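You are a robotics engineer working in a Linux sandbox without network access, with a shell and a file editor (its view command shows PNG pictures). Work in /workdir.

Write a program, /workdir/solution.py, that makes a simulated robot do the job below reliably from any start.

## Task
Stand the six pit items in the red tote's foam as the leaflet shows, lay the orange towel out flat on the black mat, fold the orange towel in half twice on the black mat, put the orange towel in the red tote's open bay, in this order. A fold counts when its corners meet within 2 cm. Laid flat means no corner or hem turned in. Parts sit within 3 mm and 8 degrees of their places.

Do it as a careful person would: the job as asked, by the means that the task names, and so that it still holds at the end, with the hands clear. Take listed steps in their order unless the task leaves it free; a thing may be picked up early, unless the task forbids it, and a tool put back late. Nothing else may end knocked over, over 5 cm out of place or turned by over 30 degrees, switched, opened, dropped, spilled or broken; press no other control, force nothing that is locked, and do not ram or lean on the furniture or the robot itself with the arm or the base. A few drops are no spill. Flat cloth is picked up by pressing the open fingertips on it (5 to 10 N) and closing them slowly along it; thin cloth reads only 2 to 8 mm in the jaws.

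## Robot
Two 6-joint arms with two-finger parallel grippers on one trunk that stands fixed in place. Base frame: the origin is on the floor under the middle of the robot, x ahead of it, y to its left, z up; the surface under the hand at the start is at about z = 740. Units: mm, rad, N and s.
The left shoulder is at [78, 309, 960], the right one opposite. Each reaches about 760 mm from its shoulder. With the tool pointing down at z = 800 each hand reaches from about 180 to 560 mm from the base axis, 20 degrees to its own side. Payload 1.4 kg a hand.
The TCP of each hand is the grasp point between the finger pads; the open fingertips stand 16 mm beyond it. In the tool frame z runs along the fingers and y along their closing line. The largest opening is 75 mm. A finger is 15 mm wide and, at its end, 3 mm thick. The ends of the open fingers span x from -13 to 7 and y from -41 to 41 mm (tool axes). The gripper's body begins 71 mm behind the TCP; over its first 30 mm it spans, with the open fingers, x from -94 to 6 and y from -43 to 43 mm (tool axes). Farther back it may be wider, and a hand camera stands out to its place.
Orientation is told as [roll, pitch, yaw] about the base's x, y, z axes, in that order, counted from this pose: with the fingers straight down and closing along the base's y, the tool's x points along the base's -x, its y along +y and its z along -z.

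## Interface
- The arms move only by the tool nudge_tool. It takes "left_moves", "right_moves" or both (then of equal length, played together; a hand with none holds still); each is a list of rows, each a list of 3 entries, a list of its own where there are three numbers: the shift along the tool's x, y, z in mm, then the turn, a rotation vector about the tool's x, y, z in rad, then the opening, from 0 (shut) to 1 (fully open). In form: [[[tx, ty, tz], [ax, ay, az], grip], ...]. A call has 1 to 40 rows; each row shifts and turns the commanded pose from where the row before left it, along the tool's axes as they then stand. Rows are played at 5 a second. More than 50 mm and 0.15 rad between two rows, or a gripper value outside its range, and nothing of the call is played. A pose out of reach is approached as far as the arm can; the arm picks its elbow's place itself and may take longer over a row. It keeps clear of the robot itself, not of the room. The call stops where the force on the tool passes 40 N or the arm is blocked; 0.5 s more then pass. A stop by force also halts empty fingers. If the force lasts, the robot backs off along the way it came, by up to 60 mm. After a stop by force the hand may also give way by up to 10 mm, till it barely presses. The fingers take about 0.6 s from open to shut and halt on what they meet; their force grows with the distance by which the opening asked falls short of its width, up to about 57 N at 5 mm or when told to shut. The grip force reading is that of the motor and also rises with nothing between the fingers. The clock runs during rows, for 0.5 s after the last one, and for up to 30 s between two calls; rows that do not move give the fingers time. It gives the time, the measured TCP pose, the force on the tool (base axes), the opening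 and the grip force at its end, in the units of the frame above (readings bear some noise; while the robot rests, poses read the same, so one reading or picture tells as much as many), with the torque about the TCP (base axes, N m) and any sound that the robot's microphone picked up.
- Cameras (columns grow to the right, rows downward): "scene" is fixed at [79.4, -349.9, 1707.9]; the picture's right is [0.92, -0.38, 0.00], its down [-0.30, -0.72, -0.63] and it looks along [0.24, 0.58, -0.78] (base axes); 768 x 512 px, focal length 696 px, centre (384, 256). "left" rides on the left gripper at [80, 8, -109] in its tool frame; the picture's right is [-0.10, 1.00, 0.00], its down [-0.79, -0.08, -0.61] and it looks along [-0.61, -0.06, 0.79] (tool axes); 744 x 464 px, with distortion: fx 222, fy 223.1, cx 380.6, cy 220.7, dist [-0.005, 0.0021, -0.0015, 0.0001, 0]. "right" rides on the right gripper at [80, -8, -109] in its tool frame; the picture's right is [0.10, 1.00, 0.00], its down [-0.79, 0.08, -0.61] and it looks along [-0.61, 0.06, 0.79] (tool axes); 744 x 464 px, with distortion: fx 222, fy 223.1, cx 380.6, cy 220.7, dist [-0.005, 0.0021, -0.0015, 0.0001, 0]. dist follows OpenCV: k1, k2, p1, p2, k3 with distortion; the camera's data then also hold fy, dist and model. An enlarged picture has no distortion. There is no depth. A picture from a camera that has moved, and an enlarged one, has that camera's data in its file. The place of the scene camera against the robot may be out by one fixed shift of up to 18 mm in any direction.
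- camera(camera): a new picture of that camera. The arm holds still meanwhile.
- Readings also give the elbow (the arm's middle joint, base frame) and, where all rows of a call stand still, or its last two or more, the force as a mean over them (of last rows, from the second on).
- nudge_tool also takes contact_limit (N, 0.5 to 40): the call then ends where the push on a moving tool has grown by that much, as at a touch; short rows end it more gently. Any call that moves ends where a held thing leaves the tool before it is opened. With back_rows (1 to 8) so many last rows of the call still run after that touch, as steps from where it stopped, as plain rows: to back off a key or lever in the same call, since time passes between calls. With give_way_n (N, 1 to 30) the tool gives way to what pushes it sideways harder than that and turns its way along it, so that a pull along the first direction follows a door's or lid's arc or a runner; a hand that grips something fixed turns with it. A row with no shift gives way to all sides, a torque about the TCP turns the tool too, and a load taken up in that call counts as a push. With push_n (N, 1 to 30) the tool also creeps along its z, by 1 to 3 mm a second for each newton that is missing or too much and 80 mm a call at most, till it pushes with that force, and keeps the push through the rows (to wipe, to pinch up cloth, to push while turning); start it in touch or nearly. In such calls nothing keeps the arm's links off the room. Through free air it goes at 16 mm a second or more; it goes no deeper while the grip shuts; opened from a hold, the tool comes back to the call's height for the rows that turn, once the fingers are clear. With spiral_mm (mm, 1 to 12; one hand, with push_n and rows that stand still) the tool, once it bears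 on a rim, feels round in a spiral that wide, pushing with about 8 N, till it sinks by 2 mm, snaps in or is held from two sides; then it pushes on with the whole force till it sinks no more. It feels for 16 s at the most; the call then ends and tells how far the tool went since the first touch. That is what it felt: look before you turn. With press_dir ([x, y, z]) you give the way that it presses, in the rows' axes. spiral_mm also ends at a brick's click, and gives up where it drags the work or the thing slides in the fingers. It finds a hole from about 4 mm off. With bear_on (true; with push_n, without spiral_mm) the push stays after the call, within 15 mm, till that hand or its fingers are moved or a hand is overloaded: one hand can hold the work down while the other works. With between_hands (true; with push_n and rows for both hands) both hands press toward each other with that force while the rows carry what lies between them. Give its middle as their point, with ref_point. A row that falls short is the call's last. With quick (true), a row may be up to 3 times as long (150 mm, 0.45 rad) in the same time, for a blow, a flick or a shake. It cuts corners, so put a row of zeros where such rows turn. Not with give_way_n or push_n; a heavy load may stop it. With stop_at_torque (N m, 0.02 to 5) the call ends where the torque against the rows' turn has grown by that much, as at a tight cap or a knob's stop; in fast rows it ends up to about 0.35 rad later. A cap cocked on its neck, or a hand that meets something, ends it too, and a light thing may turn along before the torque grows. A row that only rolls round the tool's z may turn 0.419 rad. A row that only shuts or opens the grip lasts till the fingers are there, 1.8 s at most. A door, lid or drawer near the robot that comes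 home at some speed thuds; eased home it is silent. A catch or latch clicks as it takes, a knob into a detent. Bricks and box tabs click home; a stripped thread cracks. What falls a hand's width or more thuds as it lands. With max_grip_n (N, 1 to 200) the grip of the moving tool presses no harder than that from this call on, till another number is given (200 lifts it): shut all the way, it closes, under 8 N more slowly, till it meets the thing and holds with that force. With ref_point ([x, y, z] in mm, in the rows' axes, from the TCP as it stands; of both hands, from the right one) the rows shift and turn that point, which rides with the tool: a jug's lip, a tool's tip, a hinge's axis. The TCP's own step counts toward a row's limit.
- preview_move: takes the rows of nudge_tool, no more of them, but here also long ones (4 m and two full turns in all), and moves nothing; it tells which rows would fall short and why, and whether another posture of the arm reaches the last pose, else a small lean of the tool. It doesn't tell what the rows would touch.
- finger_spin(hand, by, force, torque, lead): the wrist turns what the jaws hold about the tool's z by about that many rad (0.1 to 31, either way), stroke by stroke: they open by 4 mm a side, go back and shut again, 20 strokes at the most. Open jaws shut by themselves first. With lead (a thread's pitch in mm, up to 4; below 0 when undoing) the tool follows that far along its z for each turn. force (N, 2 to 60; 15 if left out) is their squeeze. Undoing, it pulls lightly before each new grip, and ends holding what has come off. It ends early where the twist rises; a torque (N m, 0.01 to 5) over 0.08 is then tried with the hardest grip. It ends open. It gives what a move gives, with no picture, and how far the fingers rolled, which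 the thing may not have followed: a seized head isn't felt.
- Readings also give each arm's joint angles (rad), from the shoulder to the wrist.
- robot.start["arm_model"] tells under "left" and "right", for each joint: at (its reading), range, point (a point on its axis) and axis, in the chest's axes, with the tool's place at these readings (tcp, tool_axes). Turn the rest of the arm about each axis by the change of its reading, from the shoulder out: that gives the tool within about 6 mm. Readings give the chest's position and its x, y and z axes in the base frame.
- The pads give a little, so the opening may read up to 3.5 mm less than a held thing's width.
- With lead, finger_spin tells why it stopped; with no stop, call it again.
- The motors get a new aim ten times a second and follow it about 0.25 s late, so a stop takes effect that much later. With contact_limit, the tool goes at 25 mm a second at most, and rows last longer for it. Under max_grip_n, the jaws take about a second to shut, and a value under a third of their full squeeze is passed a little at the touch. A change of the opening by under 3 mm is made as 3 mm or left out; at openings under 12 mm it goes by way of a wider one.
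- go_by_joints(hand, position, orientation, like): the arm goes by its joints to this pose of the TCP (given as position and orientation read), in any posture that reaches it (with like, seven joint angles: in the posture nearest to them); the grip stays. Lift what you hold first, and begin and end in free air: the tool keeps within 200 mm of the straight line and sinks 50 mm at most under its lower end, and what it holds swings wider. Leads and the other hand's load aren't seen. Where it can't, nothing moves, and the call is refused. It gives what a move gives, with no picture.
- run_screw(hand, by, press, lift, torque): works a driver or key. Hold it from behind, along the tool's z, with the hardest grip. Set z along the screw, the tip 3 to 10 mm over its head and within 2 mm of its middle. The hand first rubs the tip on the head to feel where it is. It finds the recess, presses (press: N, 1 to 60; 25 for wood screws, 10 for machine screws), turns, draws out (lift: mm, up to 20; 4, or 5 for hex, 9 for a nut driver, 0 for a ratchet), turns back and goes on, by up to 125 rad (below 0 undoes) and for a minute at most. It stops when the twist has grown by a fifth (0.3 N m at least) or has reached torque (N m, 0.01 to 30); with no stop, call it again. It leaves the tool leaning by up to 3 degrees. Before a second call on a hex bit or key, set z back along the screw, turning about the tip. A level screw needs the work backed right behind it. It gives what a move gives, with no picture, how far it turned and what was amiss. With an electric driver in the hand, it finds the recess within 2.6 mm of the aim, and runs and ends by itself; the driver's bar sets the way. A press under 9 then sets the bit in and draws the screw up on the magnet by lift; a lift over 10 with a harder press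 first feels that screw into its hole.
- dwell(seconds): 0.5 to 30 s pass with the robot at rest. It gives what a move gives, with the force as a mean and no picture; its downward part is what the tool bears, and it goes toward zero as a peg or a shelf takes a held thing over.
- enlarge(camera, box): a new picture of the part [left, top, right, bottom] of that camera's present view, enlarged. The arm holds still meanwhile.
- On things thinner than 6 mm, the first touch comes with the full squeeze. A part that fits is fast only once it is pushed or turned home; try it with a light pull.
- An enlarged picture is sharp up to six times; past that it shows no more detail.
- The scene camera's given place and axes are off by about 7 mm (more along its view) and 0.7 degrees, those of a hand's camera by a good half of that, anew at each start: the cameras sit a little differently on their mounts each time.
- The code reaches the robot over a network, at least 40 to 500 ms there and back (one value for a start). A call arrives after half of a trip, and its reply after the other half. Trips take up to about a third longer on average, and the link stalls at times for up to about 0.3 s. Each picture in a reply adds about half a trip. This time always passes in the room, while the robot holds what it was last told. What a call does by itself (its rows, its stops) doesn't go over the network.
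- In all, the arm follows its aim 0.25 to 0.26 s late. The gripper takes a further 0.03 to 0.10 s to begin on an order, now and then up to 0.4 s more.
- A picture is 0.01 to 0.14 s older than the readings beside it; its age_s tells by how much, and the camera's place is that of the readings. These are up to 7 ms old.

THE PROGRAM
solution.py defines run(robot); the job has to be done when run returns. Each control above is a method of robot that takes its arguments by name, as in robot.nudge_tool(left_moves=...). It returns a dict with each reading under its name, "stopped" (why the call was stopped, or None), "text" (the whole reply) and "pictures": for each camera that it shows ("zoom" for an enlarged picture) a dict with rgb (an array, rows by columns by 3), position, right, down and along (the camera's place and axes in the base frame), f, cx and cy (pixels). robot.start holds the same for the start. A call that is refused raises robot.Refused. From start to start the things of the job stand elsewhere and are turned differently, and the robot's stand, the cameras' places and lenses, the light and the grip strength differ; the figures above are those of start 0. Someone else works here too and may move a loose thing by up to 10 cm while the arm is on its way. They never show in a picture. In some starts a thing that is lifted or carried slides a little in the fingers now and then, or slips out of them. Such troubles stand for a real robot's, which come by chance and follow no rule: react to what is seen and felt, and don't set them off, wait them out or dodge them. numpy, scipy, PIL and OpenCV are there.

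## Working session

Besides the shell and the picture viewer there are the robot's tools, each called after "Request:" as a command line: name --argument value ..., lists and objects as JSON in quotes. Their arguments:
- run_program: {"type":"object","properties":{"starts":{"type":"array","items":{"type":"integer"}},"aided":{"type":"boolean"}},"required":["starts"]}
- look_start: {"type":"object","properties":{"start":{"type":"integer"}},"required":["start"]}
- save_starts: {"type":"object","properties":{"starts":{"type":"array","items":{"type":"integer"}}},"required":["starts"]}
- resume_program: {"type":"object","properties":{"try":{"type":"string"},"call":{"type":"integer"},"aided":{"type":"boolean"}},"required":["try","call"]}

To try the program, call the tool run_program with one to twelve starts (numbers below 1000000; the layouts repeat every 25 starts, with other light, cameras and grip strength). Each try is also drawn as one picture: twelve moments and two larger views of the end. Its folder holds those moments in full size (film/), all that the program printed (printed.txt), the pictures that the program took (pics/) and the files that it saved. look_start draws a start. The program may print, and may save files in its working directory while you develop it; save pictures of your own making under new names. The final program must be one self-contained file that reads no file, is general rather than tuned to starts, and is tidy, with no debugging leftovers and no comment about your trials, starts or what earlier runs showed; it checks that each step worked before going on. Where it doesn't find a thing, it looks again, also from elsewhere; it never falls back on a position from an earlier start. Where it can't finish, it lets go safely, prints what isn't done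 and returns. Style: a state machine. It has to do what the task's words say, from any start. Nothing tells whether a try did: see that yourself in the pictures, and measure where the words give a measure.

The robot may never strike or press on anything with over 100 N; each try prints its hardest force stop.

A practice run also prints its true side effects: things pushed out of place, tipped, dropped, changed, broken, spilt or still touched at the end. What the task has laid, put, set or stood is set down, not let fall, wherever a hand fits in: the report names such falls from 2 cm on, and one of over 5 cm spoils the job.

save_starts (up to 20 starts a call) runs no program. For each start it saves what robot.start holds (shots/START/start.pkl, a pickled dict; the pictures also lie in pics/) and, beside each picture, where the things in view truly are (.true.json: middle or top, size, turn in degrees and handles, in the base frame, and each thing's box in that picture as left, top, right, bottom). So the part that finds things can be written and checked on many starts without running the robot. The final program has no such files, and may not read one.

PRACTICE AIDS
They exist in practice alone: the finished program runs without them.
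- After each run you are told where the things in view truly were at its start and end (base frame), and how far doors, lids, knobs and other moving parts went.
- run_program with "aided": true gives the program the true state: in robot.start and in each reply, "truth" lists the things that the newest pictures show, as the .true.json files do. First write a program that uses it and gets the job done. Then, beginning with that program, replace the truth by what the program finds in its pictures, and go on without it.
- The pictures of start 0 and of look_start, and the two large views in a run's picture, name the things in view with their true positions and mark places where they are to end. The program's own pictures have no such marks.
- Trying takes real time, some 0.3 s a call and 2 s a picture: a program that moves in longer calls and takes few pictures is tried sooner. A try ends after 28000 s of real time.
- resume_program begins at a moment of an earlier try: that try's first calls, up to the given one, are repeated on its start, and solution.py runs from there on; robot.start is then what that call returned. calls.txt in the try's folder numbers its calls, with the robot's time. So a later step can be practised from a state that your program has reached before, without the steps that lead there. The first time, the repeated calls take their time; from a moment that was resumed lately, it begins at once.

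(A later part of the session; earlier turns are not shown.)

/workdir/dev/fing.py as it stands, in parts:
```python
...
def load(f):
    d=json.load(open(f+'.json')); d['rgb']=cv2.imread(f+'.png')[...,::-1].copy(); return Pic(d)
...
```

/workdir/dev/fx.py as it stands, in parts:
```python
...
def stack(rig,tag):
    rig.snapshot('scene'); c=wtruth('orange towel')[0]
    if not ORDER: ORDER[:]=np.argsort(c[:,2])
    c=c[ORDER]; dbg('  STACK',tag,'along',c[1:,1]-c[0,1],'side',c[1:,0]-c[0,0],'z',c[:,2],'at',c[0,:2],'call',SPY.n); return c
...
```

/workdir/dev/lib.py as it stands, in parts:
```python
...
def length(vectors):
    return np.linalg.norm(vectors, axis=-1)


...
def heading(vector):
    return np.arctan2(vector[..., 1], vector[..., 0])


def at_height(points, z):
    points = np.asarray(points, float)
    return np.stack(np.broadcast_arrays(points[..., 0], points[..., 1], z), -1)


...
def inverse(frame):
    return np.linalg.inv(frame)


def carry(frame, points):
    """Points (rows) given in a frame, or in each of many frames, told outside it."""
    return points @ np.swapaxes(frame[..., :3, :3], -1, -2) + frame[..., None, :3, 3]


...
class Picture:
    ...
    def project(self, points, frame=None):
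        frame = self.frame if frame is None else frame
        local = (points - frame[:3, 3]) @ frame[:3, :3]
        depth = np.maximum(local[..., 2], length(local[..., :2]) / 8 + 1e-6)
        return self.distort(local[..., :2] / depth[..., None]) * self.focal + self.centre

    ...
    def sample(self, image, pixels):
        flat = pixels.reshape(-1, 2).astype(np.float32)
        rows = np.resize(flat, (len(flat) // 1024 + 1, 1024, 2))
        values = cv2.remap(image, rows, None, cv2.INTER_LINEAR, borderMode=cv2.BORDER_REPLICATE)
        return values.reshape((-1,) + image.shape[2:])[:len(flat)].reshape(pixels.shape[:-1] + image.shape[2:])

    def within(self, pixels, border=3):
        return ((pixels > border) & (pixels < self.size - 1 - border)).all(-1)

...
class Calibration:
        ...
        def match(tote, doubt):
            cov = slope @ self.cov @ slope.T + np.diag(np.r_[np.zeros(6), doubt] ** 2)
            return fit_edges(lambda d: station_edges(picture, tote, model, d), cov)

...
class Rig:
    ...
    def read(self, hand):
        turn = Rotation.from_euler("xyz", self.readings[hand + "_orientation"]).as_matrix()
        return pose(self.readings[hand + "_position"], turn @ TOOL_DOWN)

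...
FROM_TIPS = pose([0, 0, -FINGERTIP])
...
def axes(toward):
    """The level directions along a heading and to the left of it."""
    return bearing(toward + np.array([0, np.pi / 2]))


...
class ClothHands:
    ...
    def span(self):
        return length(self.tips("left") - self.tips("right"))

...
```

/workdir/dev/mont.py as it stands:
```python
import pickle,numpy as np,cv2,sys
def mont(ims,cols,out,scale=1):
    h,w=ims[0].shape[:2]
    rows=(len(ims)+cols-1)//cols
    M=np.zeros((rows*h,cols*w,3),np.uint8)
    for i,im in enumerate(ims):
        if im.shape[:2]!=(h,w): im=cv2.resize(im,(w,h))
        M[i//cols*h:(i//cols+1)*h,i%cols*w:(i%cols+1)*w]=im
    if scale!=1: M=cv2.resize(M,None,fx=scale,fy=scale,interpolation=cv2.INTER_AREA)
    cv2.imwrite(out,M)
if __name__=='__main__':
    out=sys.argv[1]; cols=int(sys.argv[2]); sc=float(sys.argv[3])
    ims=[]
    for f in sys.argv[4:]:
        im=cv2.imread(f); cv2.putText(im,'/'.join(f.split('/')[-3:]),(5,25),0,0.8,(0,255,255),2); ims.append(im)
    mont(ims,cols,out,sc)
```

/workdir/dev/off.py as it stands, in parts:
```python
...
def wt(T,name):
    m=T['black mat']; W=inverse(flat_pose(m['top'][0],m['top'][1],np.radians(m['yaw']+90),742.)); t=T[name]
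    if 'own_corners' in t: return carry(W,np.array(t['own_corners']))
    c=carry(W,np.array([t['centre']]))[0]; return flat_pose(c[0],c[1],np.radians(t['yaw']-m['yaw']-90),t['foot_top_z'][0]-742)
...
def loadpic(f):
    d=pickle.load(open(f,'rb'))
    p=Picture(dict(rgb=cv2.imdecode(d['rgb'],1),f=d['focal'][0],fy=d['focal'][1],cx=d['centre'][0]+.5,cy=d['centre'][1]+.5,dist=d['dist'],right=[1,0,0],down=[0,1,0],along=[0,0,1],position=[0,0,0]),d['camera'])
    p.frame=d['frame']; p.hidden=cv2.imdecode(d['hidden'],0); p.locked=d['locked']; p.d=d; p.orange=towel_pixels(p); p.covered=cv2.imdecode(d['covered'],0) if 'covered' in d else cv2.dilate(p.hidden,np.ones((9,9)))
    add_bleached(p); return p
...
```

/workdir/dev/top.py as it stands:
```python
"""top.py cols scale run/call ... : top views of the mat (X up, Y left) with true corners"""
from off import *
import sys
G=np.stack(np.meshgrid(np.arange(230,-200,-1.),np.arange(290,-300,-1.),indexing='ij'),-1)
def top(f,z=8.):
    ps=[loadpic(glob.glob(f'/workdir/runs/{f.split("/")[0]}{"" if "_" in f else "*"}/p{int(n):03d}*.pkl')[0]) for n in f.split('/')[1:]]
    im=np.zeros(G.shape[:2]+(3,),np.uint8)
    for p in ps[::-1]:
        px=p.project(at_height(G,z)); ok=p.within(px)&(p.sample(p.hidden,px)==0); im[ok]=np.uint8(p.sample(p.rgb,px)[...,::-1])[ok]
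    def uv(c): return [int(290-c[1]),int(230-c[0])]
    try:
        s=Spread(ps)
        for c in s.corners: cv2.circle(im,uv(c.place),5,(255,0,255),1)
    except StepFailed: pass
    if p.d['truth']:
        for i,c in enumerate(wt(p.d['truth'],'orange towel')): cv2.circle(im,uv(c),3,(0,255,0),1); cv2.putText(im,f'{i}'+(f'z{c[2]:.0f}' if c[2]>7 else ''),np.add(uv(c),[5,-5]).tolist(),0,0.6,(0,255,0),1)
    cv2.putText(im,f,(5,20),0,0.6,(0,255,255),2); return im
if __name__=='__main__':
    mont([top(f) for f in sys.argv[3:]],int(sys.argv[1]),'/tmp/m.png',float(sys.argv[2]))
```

View /tmp/m.png

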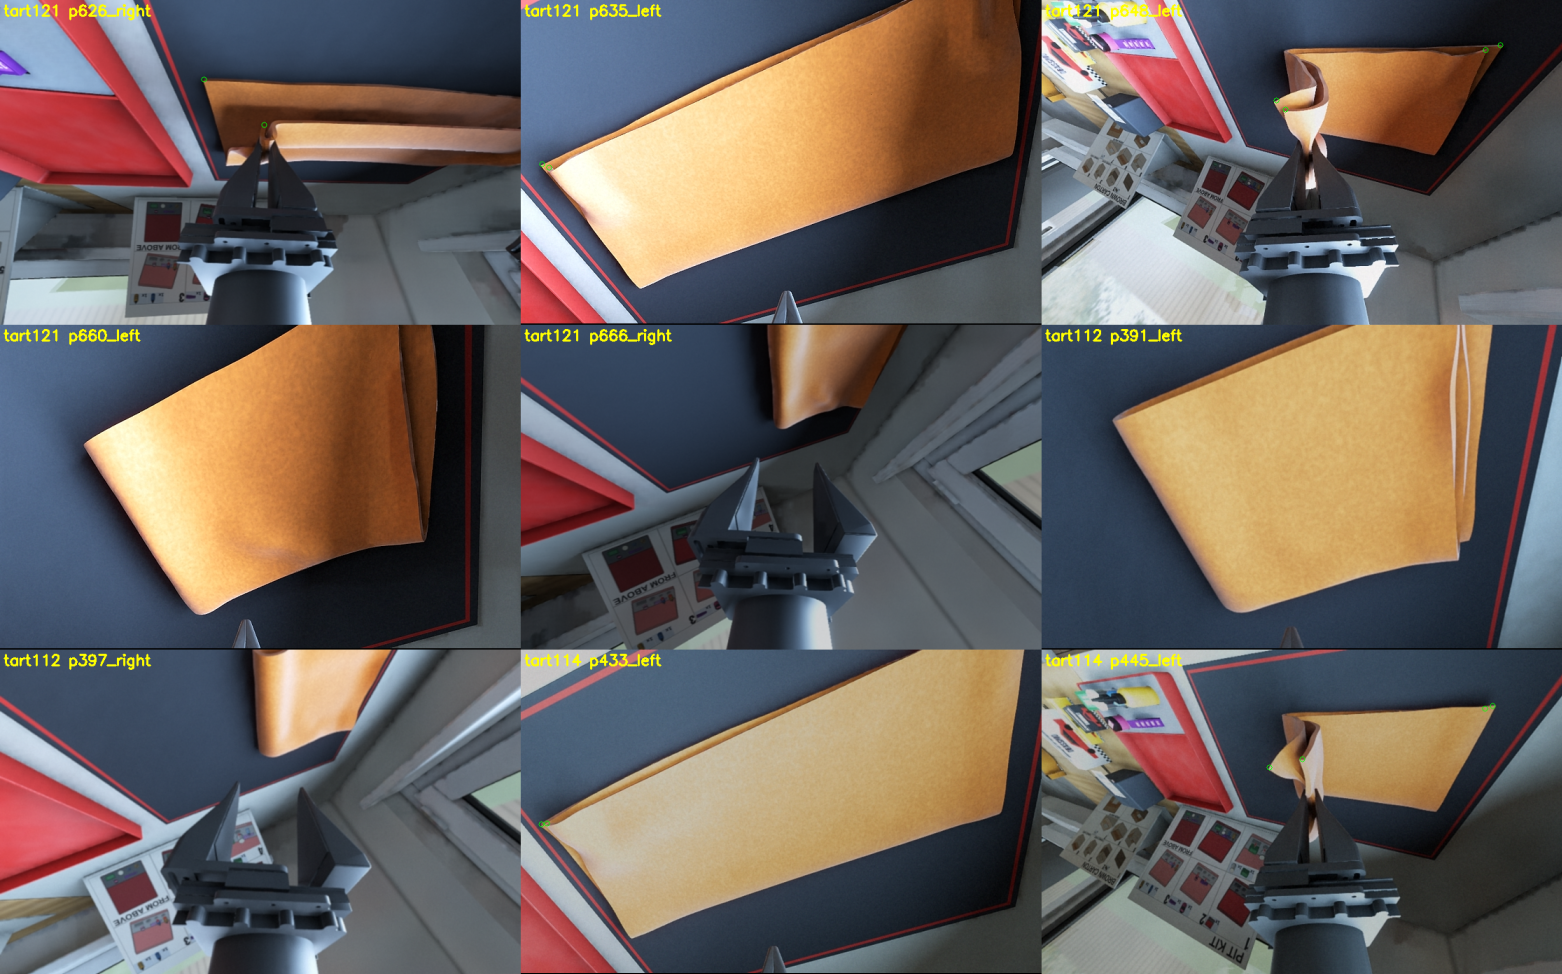

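```bash
cd /workdir/dev; cat > t_rel.py <<'E'
from off import *
import re
# hand path (world, TCP) during bring_down and carry_over
for run in sys.argv[1:]:
    L=open(f'/workdir/runs/{run}/log.txt').read().split('\n'); st=None; base=None; off={}
    for l in L:
        if l.startswith('STATE'):
            st=l.split()[1]
            if st in('bring_down','carry_over'): print('==',run,l[:40]); last={}
        if 'GAP' in l: print(l[:100])
        m=re.match(r'\s*\[(\d+)\] (\w+)',l)
        if not m: continue
        if m[2]=='nudge_tool':
            out=[]
            for h,n,p,F,w in re.findall(r'([lr])x(\d+) p(\[.*?\]) F(\[.*?\]) w(\S+)',l):
                off[h+'p']=np.array(eval(p))
                if st in('bring_down','carry_over') and h in off: out.append(f'{h}x{n} {(carry(base,off[h+"p"][None])[0]+off[h]).round()} w{w}')
            if out: print(m[1],*out)
        if m[2]=='camera' and st in('find_mates','bring_down','carry_over','take_end'):
            f=glob.glob(f'/workdir/runs/{run}/p{int(m[1]):03d}*.pkl')
            if f:
                d=pickle.load(open(f[0],'rb')); base=d['base']; h=d['camera']
                if h!='scene':
                    T=d['tools'][h]@inverse(FROM_TIPS); off[h[0]]=T[:3,3]-carry(base,off[h[0]+'p'][None])[0]
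                    if st in('bring_down','carry_over'): print('   ',m[1],h,'z',T[:3,2].round(2),'y',T[:3,1].round(2),[c.round().astype(int).tolist() for c in wt(d['truth'],'orange towel') if length(c-T[:3,3])<130])
E
python3 t_rel.py 084_start121 084_start112 084_start114 084_start100 | cut -c1-170
```

```text
== 084_start121 STATE carry_over pink grease pot (array(
    25 right z [-0.01 -0.01 -1.  ] y [-0.26  0.96 -0.  ] []
== 084_start121 STATE carry_over purple step gauge (arra
55 rx33 [ -88. -375.   59.] w13.7
    56 right z [-0.02  0.12 -0.99] y [ 1.    0.02 -0.02] []
== 084_start121 STATE carry_over blue cleaner bottle (ar
86 rx11 [-280. -584.  242.] w38.1
    88 left z [ 0.14  0.03 -0.99] y [ 0.26 -0.97  0.01] []
== 084_start121 STATE carry_over yellow oil bottle (arra
137 lx32 [-122. -300.   79.] w24.8
    138 left z [ 0.11 -0.06 -0.99] y [0.51 0.86 0.01] []
== 084_start121 STATE carry_over green battery tin (arra
167 lx15 [-102. -156.   24.] w31.4
    168 left z [-0.02  0.01 -1.  ] y [-0.01  1.    0.01] []
== 084_start121 STATE carry_over green battery tin (arra
189 rx28 [-128. -475.   67.] w31.4
    190 right z [ 0.01 -0.01 -1.  ] y [ 1.   -0.    0.01] []
== 084_start121 STATE carry_over clear wheel tube (array
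215 rx26 [-127. -400.   89.] w30.7
    216 right z [ 0.38  0.09 -0.92] y [-0.24  0.97 -0.  ] []
== 084_start121 STATE bring_down   call 621 real 2412
    622 left z [ 0.3  -0.01 -0.95] y [0.03 1.   0.  ] [[-32, 164, 60], [-75, 198, 3]]
    623 right z [ 0.33  0.05 -0.94] y [0.   1.   0.06] [[-27, -147, 54], [-72, -196, 4]]
624 lx4 [-44. 172.  45.] w4.8 rx4 [ -41. -135.   46.] w7.4
    625 left z [ 0.3  -0.   -0.95] y [0.02 1.   0.01] [[-60, 171, 43], [-78, 198, 3]]
    626 right z [ 0.32  0.05 -0.95] y [0.01 1.   0.05] [[-56, -139, 42], [-72, -196, 4]]
627 lx3 [-54. 174.  30.] w4.8 rx3 [ -49. -134.   26.] w7.4
628 lx2 [-57. 174.  26.] w4.8
629 rx3 [ -52. -138.   28.] w7.4
630 lx6 [-61. 202.  52.] w47.4 rx6 [ -57. -183.   48.] w47.7
631 lx4 [-58. 201. 126.] w47.4 rx4 [ -52. -172.  124.] w47.7
   GAP survey pairs [[3, 10, 9], [1, -13, 7]] at [ -71. -195.    3.]
== 084_start121 STATE carry_over   call 646 real 2482
647 lx19 [-32.  44. 127.] w7.8
    648 left z [ 0.14 -0.39 -0.91] y [-0.04  0.92 -0.39] [[-72, 23, 143], [-73, 10, 134]]
649 lx8 [-33.  84.  69.] w7.8
    650 left z [ 0.13 -0.42 -0.9 ] y [-0.03  0.9  -0.43] [[-72, 75, 87], [-84, 168, 13], [-86, 180, 3], [-73, 61, 79]]
651 lx5 [-36. 113.  46.] w7.8
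    652 left z [ 0.13 -0.43 -0.89] y [-0.03  0.9  -0.43] [[-74, 104, 64], [-84, 168, 13], [-86, 180, 3], [-74, 90, 55]]
653 lx4 [-35. 139.  32.] w7.8
654 lx2 [-36. 143.  32.] w7.8
655 lx2 [-36. 144.  33.] w7.8
656 lx8 [-42. 176.  90.] w45.1
657 lx3 [-40. 172. 126.] w45.1
   GAP survey 23 [[2, -10, 8], [6, 13, 18], [0, -4, 21]] at [-86. 181.   3.]
   GAP survey 19 [[2, -3, 9], [7, 10, 19], [-2, -7, 19]] at [ -34. -290.    5.]
== 084_start112 STATE carry_over pink grease pot (array(
    25 left z [ 0.45 -0.43 -0.79] y [0.69 0.72 0.  ] []
== 084_start112 STATE carry_over pink grease pot (array(
    49 right z [-0.01  0.01 -1.  ] y [0.   1.   0.01] []
== 084_start112 STATE carry_over purple step gauge (arra
79 rx16 [ -95. -363.   50.] w13.7
    80 right z [-0.01  0.   -1.  ] y [-1.   -0.    0.01] []
== 084_start112 STATE carry_over blue cleaner bottle (ar
107 rx29 [-128. -342.   71.] w19.9
    108 right z [-0.24 -0.05 -0.97] y [-0.26  0.97  0.01] []
== 084_start112 STATE carry_over yellow oil bottle (arra
139 rx10 [-332. -547.  243.] w44.9
140 lx19 [-117. -306.   88.] w24.8
    141 left z [ 0.21 -0.35 -0.91] y [0.87 0.5  0.01] []
== 084_start112 STATE carry_over green battery tin (arra
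171 rx31 [-131. -476.   64.] w31.4
    172 right z [ 0.  0. -1.] y [1.   0.01 0.  ] []
== 084_start112 STATE carry_over clear wheel tube (array
205 rx26 [-129. -402.   92.] w30.7
    206 right z [ 0.37  0.09 -0.92] y [-0.26  0.97 -0.  ] []
== 084_start112 STATE bring_down   call 350 real 1085
    351 left z [ 0.5  -0.04 -0.86] y [ 0.02  1.   -0.03] [[-54, 143, 71], [-102, 186, 6]]
    352 right z [ 0.42  0.03 -0.91] y [-0.01  1.    0.03] [[-49, -167, 64], [-88, -210, 4]]
353 lx5 [-64. 147.  40.] w4.2 rx5 [ -62. -161.   40.] w4.2
    354 left z [ 0.49 -0.04 -0.87] y [ 0.02  1.   -0.03] [[-80, 147, 44], [-102, 186, 6]]
    355 right z [ 0.41  0.02 -0.91] y [-0.01  1.    0.01] [[-76, -163, 37], [-88, -210, 4]]
356 lx3 [-72. 146.  31.] w4.2 rx3 [ -71. -163.   25.] w4.2
357 lx3 [-79. 153.  24.] w4.2
358 rx2 [ -72. -160.   26.] w4.2
359 lx6 [-81. 182.  50.] w48.0 rx6 [ -79. -190.   52.] w48.1
360 lx4 [-75. 176. 124.] w48.0 rx4 [ -75. -188.  128.] w48.1
   GAP survey pairs [[-2, 18, 5], [8, 4, 5]] at [ -88. -210.    4.]
== 084_start112 STATE carry_over   call 377 real 1181
378 lx19 [-46.  30. 127.] w7.1
    379 left z [ 0.41 -0.34 -0.85] y [-0.04  0.92 -0.39] [[-94, 27, 150], [-75, -13, 141]]
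380 lx9 [-46.  80.  76.] w7.1
    381 left z [ 0.43 -0.38 -0.82] y [-0.02  0.9  -0.43] [[-91, 91, 98], [-73, 50, 90]]
382 lx5 [-48. 105.  49.] w7.1
    383 left z [ 0.43 -0.38 -0.82] y [-0.02  0.9  -0.43] [[-93, 117, 71], [-99, 175, 8], [-107, 171, 4], [-75, 77, 63]]
384 lx4 [-52. 128.  29.] w7.1
385 lx3 [-54. 137.  29.] w7.1
386 lx2 [-57. 137.  29.] w7.1
387 lx8 [-62. 173.  90.] w44.9
388 lx3 [-55. 164. 129.] w44.9
   GAP survey 22 [[7, 4, 4], [4, -14, 20], [4, -18, 25]] at [-110.  180.    4.]
   GAP survey 23 [[5, 3, 5], [2, -16, 16], [1, -20, 21]] at [ -40. -289.    5.]
== 084_start114 STATE carry_over pink grease pot (array(
    25 right z [ 0.35  0.11 -0.93] y [-0.26  0.96  0.01] []
== 084_start114 STATE carry_over purple step gauge (arra
52 rx18 [ -82. -366.   62.] w13.7
    53 right z [ 0.01  0.12 -0.99] y [1.   0.01 0.01] []
== 084_start114 STATE carry_over blue cleaner bottle (ar
83 rx15 [-126. -347.   75.] w19.6
    84 right z [ 0.11  0.06 -0.99] y [-0.51  0.86 -0.  ] []
== 084_start114 STATE carry_over yellow oil bottle (arra
110 rx10 [-275. -597.  242.] w44.5
    112 left z [ 0.08 -0.26 -0.96] y [0.96 0.26 0.01] []
== 084_start114 STATE carry_over green battery tin (arra
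144 lx16 [ -70. -204.   35.] w31.4
    145 left z [ 0.22 -0.12 -0.97] y [0.51 0.86 0.  ] []
== 084_start114 STATE carry_over green battery tin (arra
167 rx26 [-126. -477.   64.] w31.4
    168 right z [-0.01 -0.   -1.  ] y [ 1.    0.01 -0.01] []
== 084_start114 STATE carry_over clear wheel tube (array
192 rx10 [-277. -596.  235.] w56.3
193 lx35 [-131. -407.   87.] w30.5
    194 left z [ 0.25 -0.42 -0.87] y [0.87 0.5  0.01] []
== 084_start114 STATE bring_down   call 419 real 1694
    420 left z [ 0.19 -0.03 -0.98] y [ 0.02  1.   -0.02] [[-92, 191, 3], [-56, 154, 72]]
    421 right z [ 0.31  0.05 -0.95] y [0.   1.   0.05] [[-88, -206, 12], [-48, -156, 66]]
422 lx4 [-69. 158.  45.] w3.6 rx4 [ -64. -147.   43.] w4.2
    423 left z [ 0.19 -0.02 -0.98] y [ 0.01  1.   -0.02] [[-92, 191, 3], [-82, 159, 53]]
    424 right z [ 0.3   0.04 -0.95] y [-0.    1.    0.04] [[-88, -206, 12], [-76, -149, 50]]
425 lx3 [-75. 160.  32.] w3.6 rx3 [ -71. -148.   27.] w4.2
426 lx2 [-77. 161.  28.] w3.6
427 rx3 [ -71. -150.   28.] w4.2
428 lx6 [-83. 188.  48.] w48.2 rx6 [ -76. -190.   47.] w48.4
429 lx4 [-81. 187. 123.] w48.2 rx4 [ -73. -184.  120.] w48.4
   GAP survey pairs [[0, 12, 10], [-4, 2, 5]] at [ -89. -206.   11.]
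== 084_start114 STATE carry_over   call 443 real 1770
444 lx19 [-46.  42. 120.] w7.3
    445 left z [ 0.01 -0.35 -0.94] y [-0.02  0.94 -0.35] [[-76, -4, 139], [-90, 32, 149]]
446 lx9 [-49. 101.  74.] w7.3
    447 left z [ 0.   -0.39 -0.92] y [-0.02  0.92 -0.39] [[-95, 180, 3], [-80, 69, 91], [-92, 106, 100], [-98, 182, 9]]
448 lx5 [-48. 129.  50.] w7.3
    449 left z [ 0.01 -0.4  -0.92] y [-0.02  0.92 -0.4 ] [[-95, 180, 3], [-79, 99, 67], [-92, 138, 74], [-98, 182, 9]]
450 lx4 [-48. 151.  33.] w7.3
451 lx2 [-47. 150.  32.] w7.3
452 lx2 [-46. 149.  33.] w7.3
453 lx8 [-51. 177.  89.] w45.4
454 lx3 [-50. 183. 132.] w45.4
   GAP survey 8 [[-3, 3, 6], [-2, 7, 13], [-5, -1, 20]] at [-95. 183.   3.]
   GAP survey 14 [[-2, 3, 6], [-2, 3, 12], [-9, -10, 19]] at [ -25. -288.    5.]
== 084_start100 STATE carry_over pink grease pot (array(
    21 left z [ 0.01  0.01 -1.  ] y [0.86 0.51 0.01] []
== 084_start100 STATE carry_over purple step gauge (arra
46 lx22 [-111. -209.   40.] w13.8
    47 left z [ 0.02 -0.01 -1.  ] y [-0.87  0.5  -0.02] []
== 084_start100 STATE carry_over purple step gauge (arra
65 lx14 [ -79. -367.   65.] w13.8
    66 left z [ 0.01 -0.01 -1.  ] y [ 1.   -0.    0.01] []
== 084_start100 STATE carry_over blue cleaner bottle (ar
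92 lx26 [-124. -343.   76.] w19.6
    93 left z [ 0.02  0.   -1.  ] y [0.7  0.71 0.01] []
== 084_start100 STATE carry_over yellow oil bottle (arra
119 lx15 [-128. -295.   81.] w25.0
    120 left z [ 0.  0. -1.] y [0.25 0.97 0.  ] []
== 084_start100 STATE carry_over green battery tin (arra
146 lx36 [-126. -469.   84.] w31.5
    147 left z [-0.    0.02 -1.  ] y [ 1.    0.01 -0.  ] []
== 084_start100 STATE carry_over clear wheel tube (array
174 lx20 [-128. -400.   91.] w30.7
    175 left z [-0.    0.01 -1.  ] y [0.87 0.5  0.  ] []
== 084_start100 STATE bring_down   call 503 real 2152
    504 left z [ 0.41 -0.02 -0.91] y [ 0.01  1.   -0.02] [[-28, 136, 68], [-67, 170, 6]]
    505 right z [-0.04  0.45 -0.89] y [0.69 0.65 0.3 ] [[-1, -190, 66], [-62, -225, 7]]
506 lx5 [-39. 137.  46.] w4.2 rx5 [ -22. -184.   43.] w4.7
    507 left z [ 0.4  -0.02 -0.92] y [-0.    1.   -0.02] [[-53, 139, 51], [-68, 170, 6]]
    508 right z [-0.09  0.44 -0.9 ] y [0.67 0.69 0.27] [[-21, -184, 37], [-62, -225, 7]]
509 lx3 [-45. 141.  33.] w4.2 rx3 [ -33. -184.   27.] w4.7
510 lx2 [-48. 142.  26.] w4.2
511 rx2 [ -33. -185.   24.] w4.7
512 lx6 [-51. 164.  47.] w47.8 rx6 [ -51. -206.   34.] w47.8
513 lx4 [-50. 162. 111.] w47.8 rx4 [ -50. -204.  116.] w47.8
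   GAP survey pairs [[2, 24, 2], [4, 3, 5]] at [ -68. -229.    7.]
== 084_start100 STATE carry_over   call 526 real 2214
527 lx18 [-33.  -2. 128.] w7.0
    528 left z [ 0.13 -0.37 -0.92] y [ 0.    0.93 -0.37] [[-72, 9, 152], [-57, -35, 139]]
529 lx9 [-20.  57.  72.] w7.0
    530 left z [ 0.13 -0.41 -0.9 ] y [ 0.    0.91 -0.41] [[-65, 73, 93], [-68, 147, 7], [-73, 142, 4], [-50, 29, 82]]
531 lx5 [-19.  86.  50.] w7.0
    532 left z [ 0.13 -0.41 -0.9 ] y [ 0.    0.91 -0.42] [[-64, 102, 71], [-68, 147, 7], [-73, 142, 4], [-49, 58, 59]]
533 lx4 [-17. 112.  34.] w7.2
534 lx2 [-19. 114.  34.] w7.0
535 lx2 [-22. 113.  33.] w7.0
536 lx8 [-28. 140.  88.] w45.2
537 lx3 [-25. 139. 134.] w45.2
   GAP survey 7 [[5, 6, 3], [5, 6, 16], [3, 5, 22]] at [-73. 143.   3.]
   GAP survey 8 [[3, 6, 4], [6, 6, 16], [3, 1, 20]] at [ -36. -287.    5.]
```

```bash
cd /workdir/dev
./V 084_start104 084_start107 084_start115 084_start100 084_start121 | cut -c1-230
```

```text
==== 084_start104
 0.23 [ 19 107] [214 191] (-74,84 7.5T) (-95,146 5.8T) (26,223 2.6) (-9,-18 1.8) trail 
 0.34 [26 19] [380 157] (-46,-157 2.0T) (-112,-89 1.0) (13,176 0.0T) (116,27 14.6T) take_pair  SPAN 347.06 draw_out 
 0.53 [ 82 -30] [426 203] (-50,-214 0.0T) (197,1 3.8T) (132,-228 1.9) trail 
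 0.34 [ 36 -12] [417 123] (-123,-129 1.5T) (106,191 1.7T) (-15,-192 2.8) take_pair  SPAN 344.58 draw_out 
 0.69 [51 -3] [432 237] (-83,-201 0.0T) (184,198 2.7) (133,-222 2.5) take_pair  SPAN 248.7 draw_out 
 0.66 [105 -52] [387 231] (-18,-231 0.7T) (32,126 2.6) take_pair  SPAN 183.64 draw_out Setback: the left arm fell short (stopped in row 14 (right hand): the arm was blocked (hand on the other arm); the commanded pose is now the me
 0.28 [2 3] [231 188] (-56,-118 32.4T) (-128,71 2.3) (47,111 1.8) (106,-58 2.9) trail 
 0.29 [21 83] [272 191] (-89,35 1.8) (15,201 2.2) (87,-70 10.2T) trail 
 0.41 [94 33] [383 169] (-30,-35 2.2) trail 
 0.37 [ 4 -7] [400 153] (4,-164 2.3T) (-103,-177 5.1T) trail 
 0.42 [36 -4] [417 148] (-65,-190 2.5T) (-120,-91 1.7) (83,180 2.9) (-3,-175 1.7T) take_pair  SPAN 349.35 draw_out 
 0.53 [ 90 -21] [439 178] (66,-242 0.0T) (2,-179 0.0T) (-4,141 0.1T) (171,203 1.9) (171,-219 2.8) take_pair  SPAN 454.29 draw_out 
 0.43 [63 -6] [479 196] (-38,-77 0.0T) (116,235 3.5T) take_pair  SPAN 202.01 draw_out 
 0.68 [ 45 -102] [261 358] (-134,22 0.0T) (209,1 1.5) take_pair  SPAN 453.04 draw_out 
 0.43 [66 -3] [446 193] (-30,23 1.2) (131,220 2.4T) take_pair  SPAN 309.57 draw_out 
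 0.55 [ 80 -34] [374 219] (-36,145 0.2T) (155,-220 8.2T) take_pair Setback: the right hand does not get the towel's corner. recover 
 0.55 [ 78 -33] [373 218] (-36,146 0.0T) (155,-220 8.5T) take_pair Setback: the right hand does not get the towel's corner. recover 
 0.55 [ 80 -34] [374 219] (-37,146 0.2T) (155,-220 8.1T) take_pair  SPAN 261.67 draw_out 
 0.60 [ 125 -164] [434 214] trail 
 0.39 [ -2 -21] [445 127] (-132,-207 1.9T) (111,173 1.5T) (133,158 1.6) take_pair  SPAN 397.18 Not done: lay the towel flat; fold the towel; fold the towel again; put the towel in the bay. 
==== 084_start107
 0.22 [ 31 109] [201 193] (-6,-15 0.5) (-65,90 7.0T) (-93,149 20.4T) (42,222 0.9) (101,205 9.8T) trail 
 0.52 [-8 13] [209 391] (-82,-179 3.8T) (-190,-78 0.0T) (43,147 0.3T) (119,-9 0.6) take_pair  SPAN 450.03 draw_out 
 0.53 [22 15] [494 205] (-74,-77 0.0T) (-85,71 0.0T) (116,269 14.7T) take_pair  SPAN 202.72 draw_out 
 0.60 [ 35 -88] [235 370] (-144,-145 1.5) (-150,26 0.0T) (200,24 1.3) take_pair  SPAN 450.5 draw_out 
 0.49 [17 20] [465 235] (85,-210 16.1T) (-103,62 0.0T) take_pair  SPAN 230.75 draw_out 
 0.85 [ 14 -88] [282 360] (-164,-224 0.0T) (-161,54 0.0T) (190,34 2.3) take_pair  SPAN 283.91 draw_out 
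 0.65 [ 50 -12] [360 303] (-20,208 0.0T) (205,121 2.1) take_pair  SPAN 195.39 draw_out 
 0.46 [ 118 -143] [291 217] (39,-243 1.8) (-3,-18 0.0T) (204,-269 1.4) trail 
 0.51 [ 57 -53] [471 181] (-122,-136 0.7) (9,35 3.7T) (163,167 3.1T) take_pair  SPAN 402.73 draw_out 
 0.54 [12 -9] [414 229] (-71,125 0.0T) (152,168 1.6) take_pair  SPAN 367.96 draw_out 
 0.41 [105 -58] [385 227] (17,-207 0.9T) (36,-107 0.2) (-28,121 0.2T) (176,143 2.3) take_pair  SPAN 314.82 draw_out 
 0.36 [ 85 -68] [400 172] (-18,-163 0.0T) (148,124 1.8T) trail 
 0.42 [62 9] [285 225] (-80,-81 0.0T) trail 
 0.46 [-23 12] [462 166] (118,-174 0.0T) trail 
 0.43 [-42 -10] [442 207] (-161,-200 0.2) (148,119 21.9T) (27,-85 1.5) (-88,-219 2.6) take_pair  SPAN 400.09 draw_out 
 0.72 [102 -5] [405 268] (33,-220 1.5T) (204,192 0.4T) take_pair  SPAN 454.65 draw_out 
 0.62 [153 20] [401 271] (162,-216 0.0T) (-57,92 0.9T) take_pair  SPAN 325.37 lay_out 
 0.97 [-14 4] [400 283] (-151,-193 0.0T) (-157,190 0.7T) (115,207 0.0T) (123,-193 0.9T) take_hem lay_under find_mates Not done: fold the towel; fold the towel again; put the towel in the bay. 
==== 084_start115
 0.22 [-3 93] [204 189] (-32,-31 0.5) (-96,71 7.0T) (-126,129 19.9T) (5,210 1.0) trail 
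 0.42 [ 2 15] [190 394] (64,191 0.0T) (98,-29 0.0T) (-88,-161 0.2T) take_pair  SPAN 476.8 draw_out 
 0.58 [63 6] [457 246] (-61,-70 0.0T) (-6,74 0.0T) (156,234 1.1T) take_pair  SPAN 227.26 draw_out 
 0.93 [ 48 -77] [308 405] (-164,-205 0.0T) (-130,73 0.0T) take_pair  SPAN 416.34 draw_out 
 0.56 [27 53] [440 235] (-99,-9 0.0T) (-76,137 0.0T) take_pair  SPAN 222.19 draw_out 
 0.86 [ 48 -86] [309 355] (-147,-210 0.0T) (-101,62 0.0T) take_pair  SPAN 413.42 draw_out 
 0.54 [39 71] [418 240] (-96,4 0.0T) (-67,127 0.0T) (188,231 0.7) take_pair  SPAN 220.92 draw_out 
 0.87 [ 51 -76] [314 353] (-143,-192 0.0T) (-91,80 0.0T) (207,-252 2.5) take_pair  SPAN 400.77 draw_out 
 0.53 [35 67] [419 231] (-91,3 0.0T) (-74,139 1.0T) (171,224 4.8T) take_pair  SPAN 215.23 draw_out 
 0.85 [ 38 -90] [289 356] (-145,-214 0.5T) (-121,60 0.0T) (203,-242 0.5) take_pair Setback: the towel is not in sight. recover 
 0.83 [ 41 -96] [281 353] (-144,-211 0.6T) (-111,62 0.0T) (222,-4 1.9) (201,-255 1.4) take_pair  SPAN 211.45 draw_out 
 0.81 [ 53 -114] [295 361] (-118,-252 1.3T) (-121,-2 0.5T) (221,-265 1.9) take_pair  SPAN 294.72 draw_out 
 0.82 [ 50 -30] [347 297] (-130,-163 0.0T) (-41,157 1.9) take_pair  SPAN 270.56 draw_out 
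 0.73 [101 99] [394 233] (-34,-77 0.0T) (28,311 0.0T) (184,-97 1.1) take_pair Setback: the left hand does not get the towel's corner. recover 
 0.73 [98 86] [396 237] (-38,-95 0.9T) (2,288 0.0T) (178,-111 0.9) take_pair  SPAN 315.47 lay_out 
 0.95 [-12 -4] [398 283] (-158,-195 0.0T) (-143,191 4.3T) (122,191 0.0T) (112,-209 0.0T) take_hem lay_under Setback: the right hand does not hold the towel. recover 
 0.33 [ -5 124] [246 251] (-150,145 0.0T) (26,213 0.0T) (44,-18 0.0T) take_pair  SPAN 466.38 draw_out 
 0.55 [28 18] [468 217] (-80,-81 0.0T) (-78,122 0.0T) (115,250 1.7T) take_pair  SPAN 331.54 Not done: lay the towel flat; fold the towel; fold the towel again; put the towel in the bay. 
==== 084_start100
 0.23 [ 18 106] [214 188] (-5,-17 0.8) (-73,83 6.3T) (-93,147 8.6T) (29,224 2.1) trail 
 0.42 [ 6 34] [399 171] (-60,-168 0.0T) (-117,-95 1.3) (17,190 0.0T) (101,14 14.5T) take_pair  SPAN 317.36 draw_out 
 0.27 [128 -37] [383 125] (103,-202 2.9) (202,133 2.9) (162,-232 3.2T) trail 
 0.43 [-21 -14] [412 167] (-141,-183 0.0T) (-48,-185 0.0T) take_pair  SPAN 136.16 draw_out 
 0.27 [134 -94] [324 173] trail 
 0.41 [ -25 -100] [169 444] (130,-258 1.4) (88,-257 2.1) (-72,21 2.7) (164,-105 0.1) trail 
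 0.51 [ 3 -44] [240 380] (-75,-255 0.0T) (-191,-40 0.8) (89,154 1.1) (131,103 0.3) take_pair  SPAN 390.5 draw_out 
 0.81 [98 -4] [399 298] (16,222 0.0T) (170,178 1.9) take_pair  SPAN 476.55 draw_out 
 0.61 [48 16] [466 254] (-85,-55 0.0T) (2,98 1.0T) (140,245 2.9T) take_pair  SPAN 216.31 draw_out 
 0.87 [ 43 -80] [278 378] (-152,-205 0.0T) (-127,70 0.4T) take_pair  SPAN 345.27 draw_out 
 0.78 [ 56 -14] [399 258] (-55,-214 0.0T) (-48,181 0.0T) (178,174 1.7) take_pair  SPAN 328.83 lay_out 
 0.95 [-13 -9] [397 284] (-157,-202 0.1T) (-150,184 1.3T) (125,187 1.3T) (114,-210 0.0T) take_hem lay_under find_mates bring_down check_folds 
 0.48 [ -1 -29] [404 139] (-68,-228 3.4T) (-68,172 4.5T) (66,170 0.0) (70,-231 0.3)  GAP survey pairs [[2,24,2],[4,3,5]] at [ -68 -229 7] take_end carry_over check_folds 
 0.23 [-2 53] [198 140] (-70,-46 1.2) (-67,149 0.0T) (69,150 0.3) (65,-41 1.4)  GAP survey 7 [[5,6,3],[5,6,16],[3,5,22]] at [-73 143 3] take_ridge draw_into_bay check_bay 
 0.22 [ 38 -376] [197 140] (-23,-477 1.1) (-30,-283 3.1T) (111,-461 0.5)  GAP survey 8 [[3,6,4],[6,6,16],[3,1,20]] at [ -36 -287 5] The pit kit is packed. 
==== 084_start121
 0.22 [ -9 114] [194 192] (-41,-8 2.0) (-134,144 26.1T) (-6,226 0.9) (49,216 10.0T) trail 
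 0.42 [ 56 -42] [186 379] (-59,-17 1.6) (135,139 2.5) (177,111 3.2T) (-22,-225 3.4T) take_pair  SPAN 255.6 draw_out 
 0.53 [138 -83] [320 250] (46,-262 0.0T) (-2,10 0.0T) (220,98 3.0T) take_pair  SPAN 202.84 draw_out 
 0.81 [ 41 -106] [274 381] (-32,-247 0.2) (-129,-222 0.1) (196,39 2.8) take_pair  SPAN 286.4 draw_out 
 0.60 [31 33] [341 268] (-83,211 0.0T) (107,194 1.9) take_pair  SPAN 240.58 draw_out 
 0.48 [ 123 -112] [332 237] (-8,15 0.0T) (207,-203 2.0) trail 
 0.50 [ 45 -54] [455 151] (-113,-222 1.3) (-130,-181 1.7) (176,136 1.6T) (213,77 1.5) take_pair  SPAN 423.9 draw_out 
 0.57 [-17 -13] [459 239] (-134,-83 0.0T) (-73,131 0.0T) (-2,-222 1.0) take_pair Setback: the left arm fell short (stopped in row 7 (right hand): the held thing left the tool; the commanded pose is now the measured one). recover 
 0.43 [-26 47] [169 361] (-161,-73 2.3) (51,229 0.2T) take_pair  SPAN 450.36 draw_out 
 0.63 [59 -1] [505 261] (199,-230 0.0T) (22,-114 0.0T) (-83,28 0.0T) take_pair  SPAN 232.21 draw_out 
 0.89 [ 27 -58] [284 403] (-161,-176 0.0) (-156,79 3.7T) take_pair  SPAN 304.83 draw_out 
 0.80 [-6 17] [393 249] (-105,-182 0.0T) (-120,211 0.8T) (100,209 0.5) take_pair  SPAN 317.55 lay_out 
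 0.96 [-13 8] [398 281] (-155,-175 0.7T) (-146,206 3.3T) (122,205 0.0T) (115,-195 0.0T) take_hem lay_under find_mates bring_down check_folds 
 0.46 [-11 7] [398 139] (-70,-189 5.5T) (-84,199 7.1T) (51,209 0.2) (67,-190 0.0)  GAP survey pairs [[3,10,9],[1,-13,7]] at [ -71 -195 3] take_end carry_over check_folds 
 0.23 [-13 93] [205 143] (-81,-12 0.0) (-75,193 10.0T) (57,183 0.3) (58,1 0.4)  GAP survey 23 [[2,-10,8],[6,13,18],[0,-4,21]] at [-86 181 3] take_ridge draw_into_bay check_bay 
 0.18 [ 30 -387] [204 144] (-39,-296 4.5T) (-27,-280 4.0T) (115,-297 0.6) (86,-484 2.4)  GAP survey 19 [[2,-3,9],[7,10,19],[-2,-7,19]] at [ -34 -290 5] The pit kit is packed. 
```

```bash
cd /workdir/dev; python3 seq.py 7 0.45 084_start115:2-16 084_start107:3-17
```

```text
(no output)
```

View /tmp/m.png

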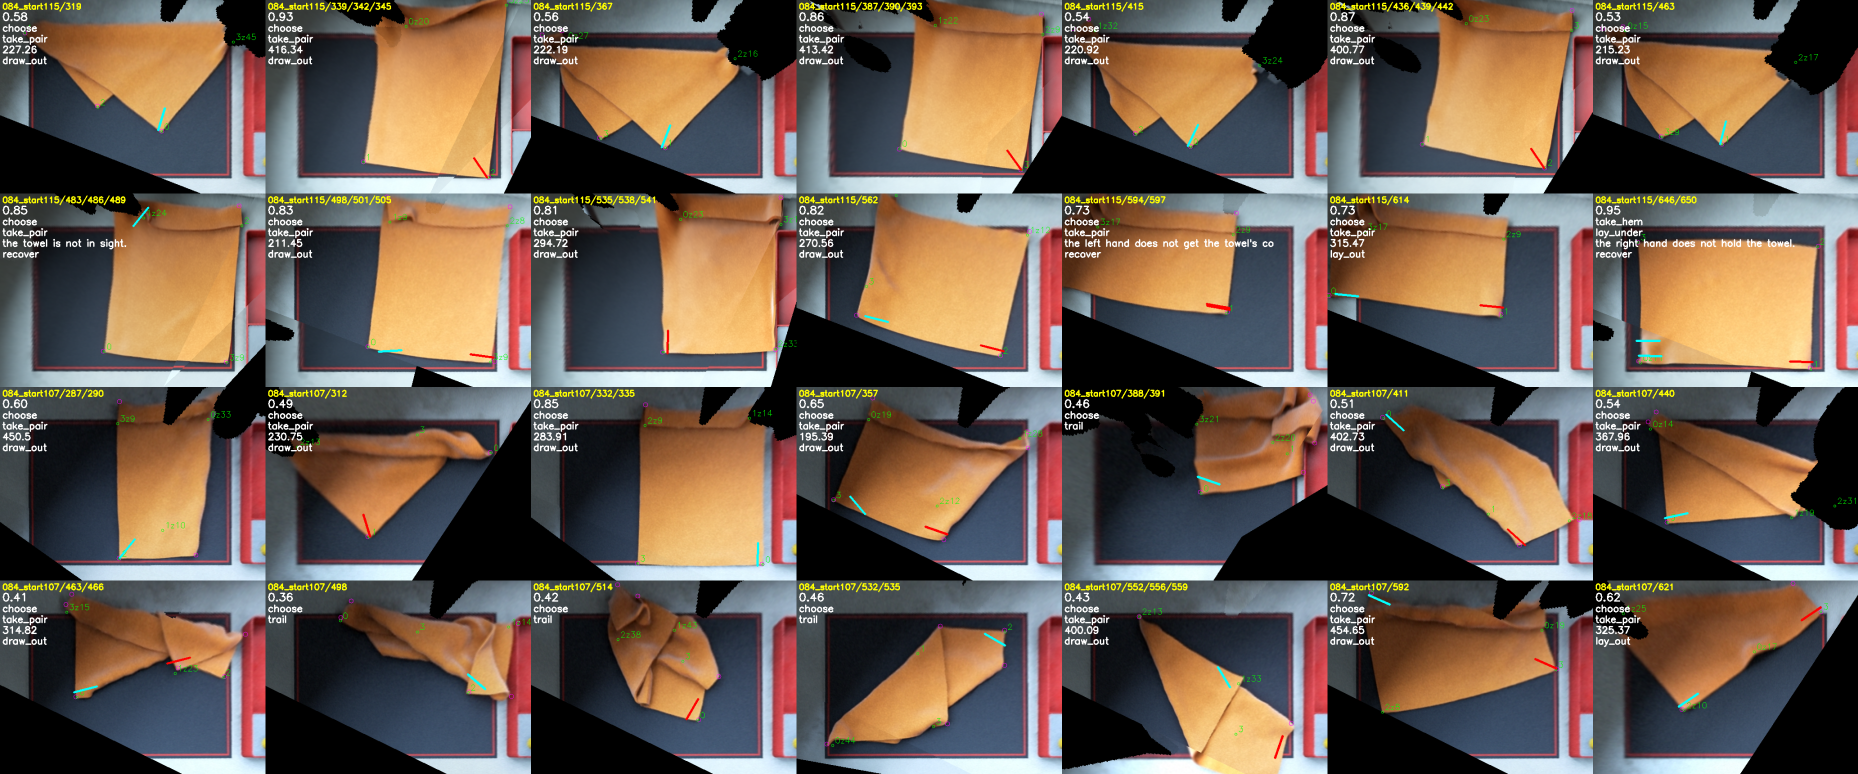

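```bash
cd /workdir/dev; cat top.py; cat t_land.py | head -50; ls ../runs | tr '\n' ' ' | tail -c 700
```

```text
"""top.py cols scale run/call ... : top views of the mat (X up, Y left) with true corners"""
from off import *
import sys
G=np.stack(np.meshgrid(np.arange(230,-200,-1.),np.arange(290,-300,-1.),indexing='ij'),-1)
def top(f,z=8.):
    ps=[loadpic(glob.glob(f'/workdir/runs/{f.split("/")[0]}{"" if "_" in f else "*"}/p{int(n):03d}*.pkl')[0]) for n in f.split('/')[1:]]
    im=np.zeros(G.shape[:2]+(3,),np.uint8)
    for p in ps[::-1]:
        px=p.project(at_height(G,z)); ok=p.within(px)&(p.sample(p.hidden,px)==0); im[ok]=np.uint8(p.sample(p.rgb,px)[...,::-1])[ok]
    def uv(c): return [int(290-c[1]),int(230-c[0])]
    try:
        s=Spread(ps)
        for c in s.corners: cv2.circle(im,uv(c.place),5,(255,0,255),1)
    except StepFailed: pass
    if p.d['truth']:
        for i,c in enumerate(wt(p.d['truth'],'orange towel')): cv2.circle(im,uv(c),3,(0,255,0),1); cv2.putText(im,f'{i}'+(f'z{c[2]:.0f}' if c[2]>7 else ''),np.add(uv(c),[5,-5]).tolist(),0,0.6,(0,255,0),1)
    cv2.putText(im,f,(5,20),0,0.6,(0,255,255),2); return im
if __name__=='__main__':
    mont([top(f) for f in sys.argv[3:]],int(sys.argv[1]),'/tmp/m.png',float(sys.argv[2]))
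import re,glob,numpy as np,sys
num=lambda s:np.array([float(x) for x in re.findall(r'-?\d+\.?\d*',s)])
rows=[]
for f in sorted(glob.glob('../runs/08[1-9]*/log.txt')+glob.glob('../runs/09*/log.txt')):
    if len(sys.argv)>1 and not f[8:11]>=sys.argv[1]: continue
    st=lay=box=None; span=0
    for i,l in enumerate(open(f)):
        if l.startswith('  SPAN'): span=num(l)[0]
        if l.startswith('TOWEL stretched'): st=num(l)[:12].reshape(4,3); lay=None
        if l.startswith('STATE'):
            s=l.split()[1]
            if s in('draw_out','lay_out'): kind=s; call=l.split('call')[1].split()[0]
            if s in('recover','trail'): st=None
        if l.startswith('  LAY') and st is not None: lay=num(l).reshape(-1,3)
        if l.startswith('  BOX'): box=l
        if l.startswith('TOWEL  ') and st is not None and lay is not None and len(lay)==6:
            end=num(l)[:12].reshape(4,3); o=np.argsort(st[:,2]); top=st[o[2:]]
            d=top[1,:2]-top[0,:2]; d*=np.sign(d@[-1,1.5]); d/=np.linalg.norm(d); n=np.array([d[1],-d[0]])*(1 if kind=='draw_out' else -1)
            cs=[num(c) for c in re.findall(r'\((.*?)T\)',box)]
            for k in o[:2]:
                ok=any(np.linalg.norm(c[:2]-end[k,:2])<12 and c[2]<3 for c in cs)
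                rows.append((lay[0,2]-(410-st[k,2]),(st[k,:2]-[-40,0])@n,abs((st[k,:2]-[-40,0])@d)-span/2,ok,f[8:-8],call,kind,span,410-st[k,2],top[:,2].min(),num(l)[12]))
            st=None
R=[r for r in rows if r[9]>340]
for r in sorted(R):
    if not r[3]: print('clear %4d curl %4d out %4d'%r[:3],*r[4:])
for lo,hi in((-200,0),(0,25),(25,50),(50,75),(75,100),(100,140),(140,400)):
    print(lo,hi,*['%d/%d'%(sum(r[3] for r in x),len(x)) for x in ([r for r in R if lo<=r[0]<hi and a<=r[1]<b] for a,b in((-300,-30),(-30,0),(0,30),(30,300)))])
t26 074_start28 074_start31 074_start38 074_start39 074_start43 074_start45 075_start50 075_start51 075_start53 075_start56 075_start62 075_start63 075_start64 075_start65 075_start70 075_start72 076_start56 077_start56 078_start56 079_start53 080_start53 081_start76 081_start79 081_start81 081_start84 081_start85 081_start88 081_start90 081_start93 081_start95 081_start96 082_start93 083_start100 083_start102 083_start104 083_start106 083_start107 083_start109 083_start112 083_start113 083_start114 083_start115 083_start120 083_start121 084_start100 084_start102 084_start104 084_start106 084_start107 084_start109 084_start112 084_start113 084_start114 084_start115 084_start120 084_start121 
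```

```bash
cd /workdir/dev; cat > rounds.py <<'E'
from top import *
import re
num=lambda s:np.array([float(x) for x in re.findall(r'-?\d+\.?\d*',s)])
def rounds(pat):
    out=[]
    for f in sorted(glob.glob(f'/workdir/runs/{pat}/log.txt')):
        run=f.split('/')[-2]; on=False; cur=None; prev=None
        for l in open(f):
            if l.startswith('STATE inspect'): cams=[]; on=True
            m=re.match(r'\s*\[(\d+)\] enlarge',l)
            if m and on: cams.append(m[1])
            if l.startswith('  BOX') and on:
                on=False; cur=dict(run=run,cams=cams,share=float(l.split()[1]),pinches=[],span=0,acts=[],prev=cur,box=l); out.append(cur)
                if cur['prev']: cur['prev']['next']=cur
            if cur is None or on: continue
            if l.startswith('TOWEL  ') and 'true' not in cur: cur['true']=num(l)[:12].reshape(4,3)
            if l.startswith('  PINCH'): cur['pinches'].append((l.split()[1],num(l)[:2]))
            if l.startswith('  SPAN'): cur['span']=num(l)[0]
            if l.startswith('STATE'): cur['acts'].append(l.split()[1])
    return out
def pics(r): return [loadpic(glob.glob(f'/workdir/runs/{r["run"]}/p{int(n):03d}*.pkl')[0]) for n in r['cams']]
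E
cat > t_seam.py <<'E'
from rounds import *
def strip(ps,a,b):
    places=np.linspace(a,b,100)[8:-8,None]+np.arange(-40,41)[:,None]*axes(heading(b-a))[1]
    best=None
    for p in ps:
        px=p.project(at_height(places,9.)); shown=p.within(px)&(p.sample(p.covered,px)==0)
        if best is None or shown.mean()>best[0].mean(): best=shown,np.log(p.sample(p.rgb,px)+8)
    return best
def seam(ps,a,b):
    shown,sh=strip(ps,a,b)
    g=length(gaussian_filter1d(sh,0.9,axis=1,order=1))
    floor=np.median(g[shown]) if shown.any() else 1
    ev=np.where(shown,np.clip((g/floor-2)/3,0,1),0.5)
    score=np.zeros(ev.shape[1])
    for row in ev: score=maximum_filter1d(score,3)+row
    return score.max()/len(ev),ev,floor
if __name__=='__main__':
    ims=[]
    for r in rounds('084*'):
        if not r['prev'] or r['prev']['span']<395 or 'draw_out' not in r['prev']['acts']: continue
        ps=pics(r); im=top('/'.join([r['run']]+r['cams'])); T=r['true'][:,:2]
        for i,j in itertools.combinations(range(4),2):
            if 270<length(T[i]-T[j])<420:
                s,ev,fl=seam(ps,T[i],T[j]); uv=lambda c:[int(290-c[1]),int(230-c[0])]
                n=min(T[i],T[j],key=lambda t:t[0])
                cv2.putText(im,f'{s:.2f}',np.add(uv(n),[-30,35]).tolist(),0,1.0,(255,255,255),2)
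        ims.append(im)
    print(len(ims)); mont(ims[:30],6,'/tmp/m.png',0.52)
E
python3 t_seam.py
```

```text
22
```

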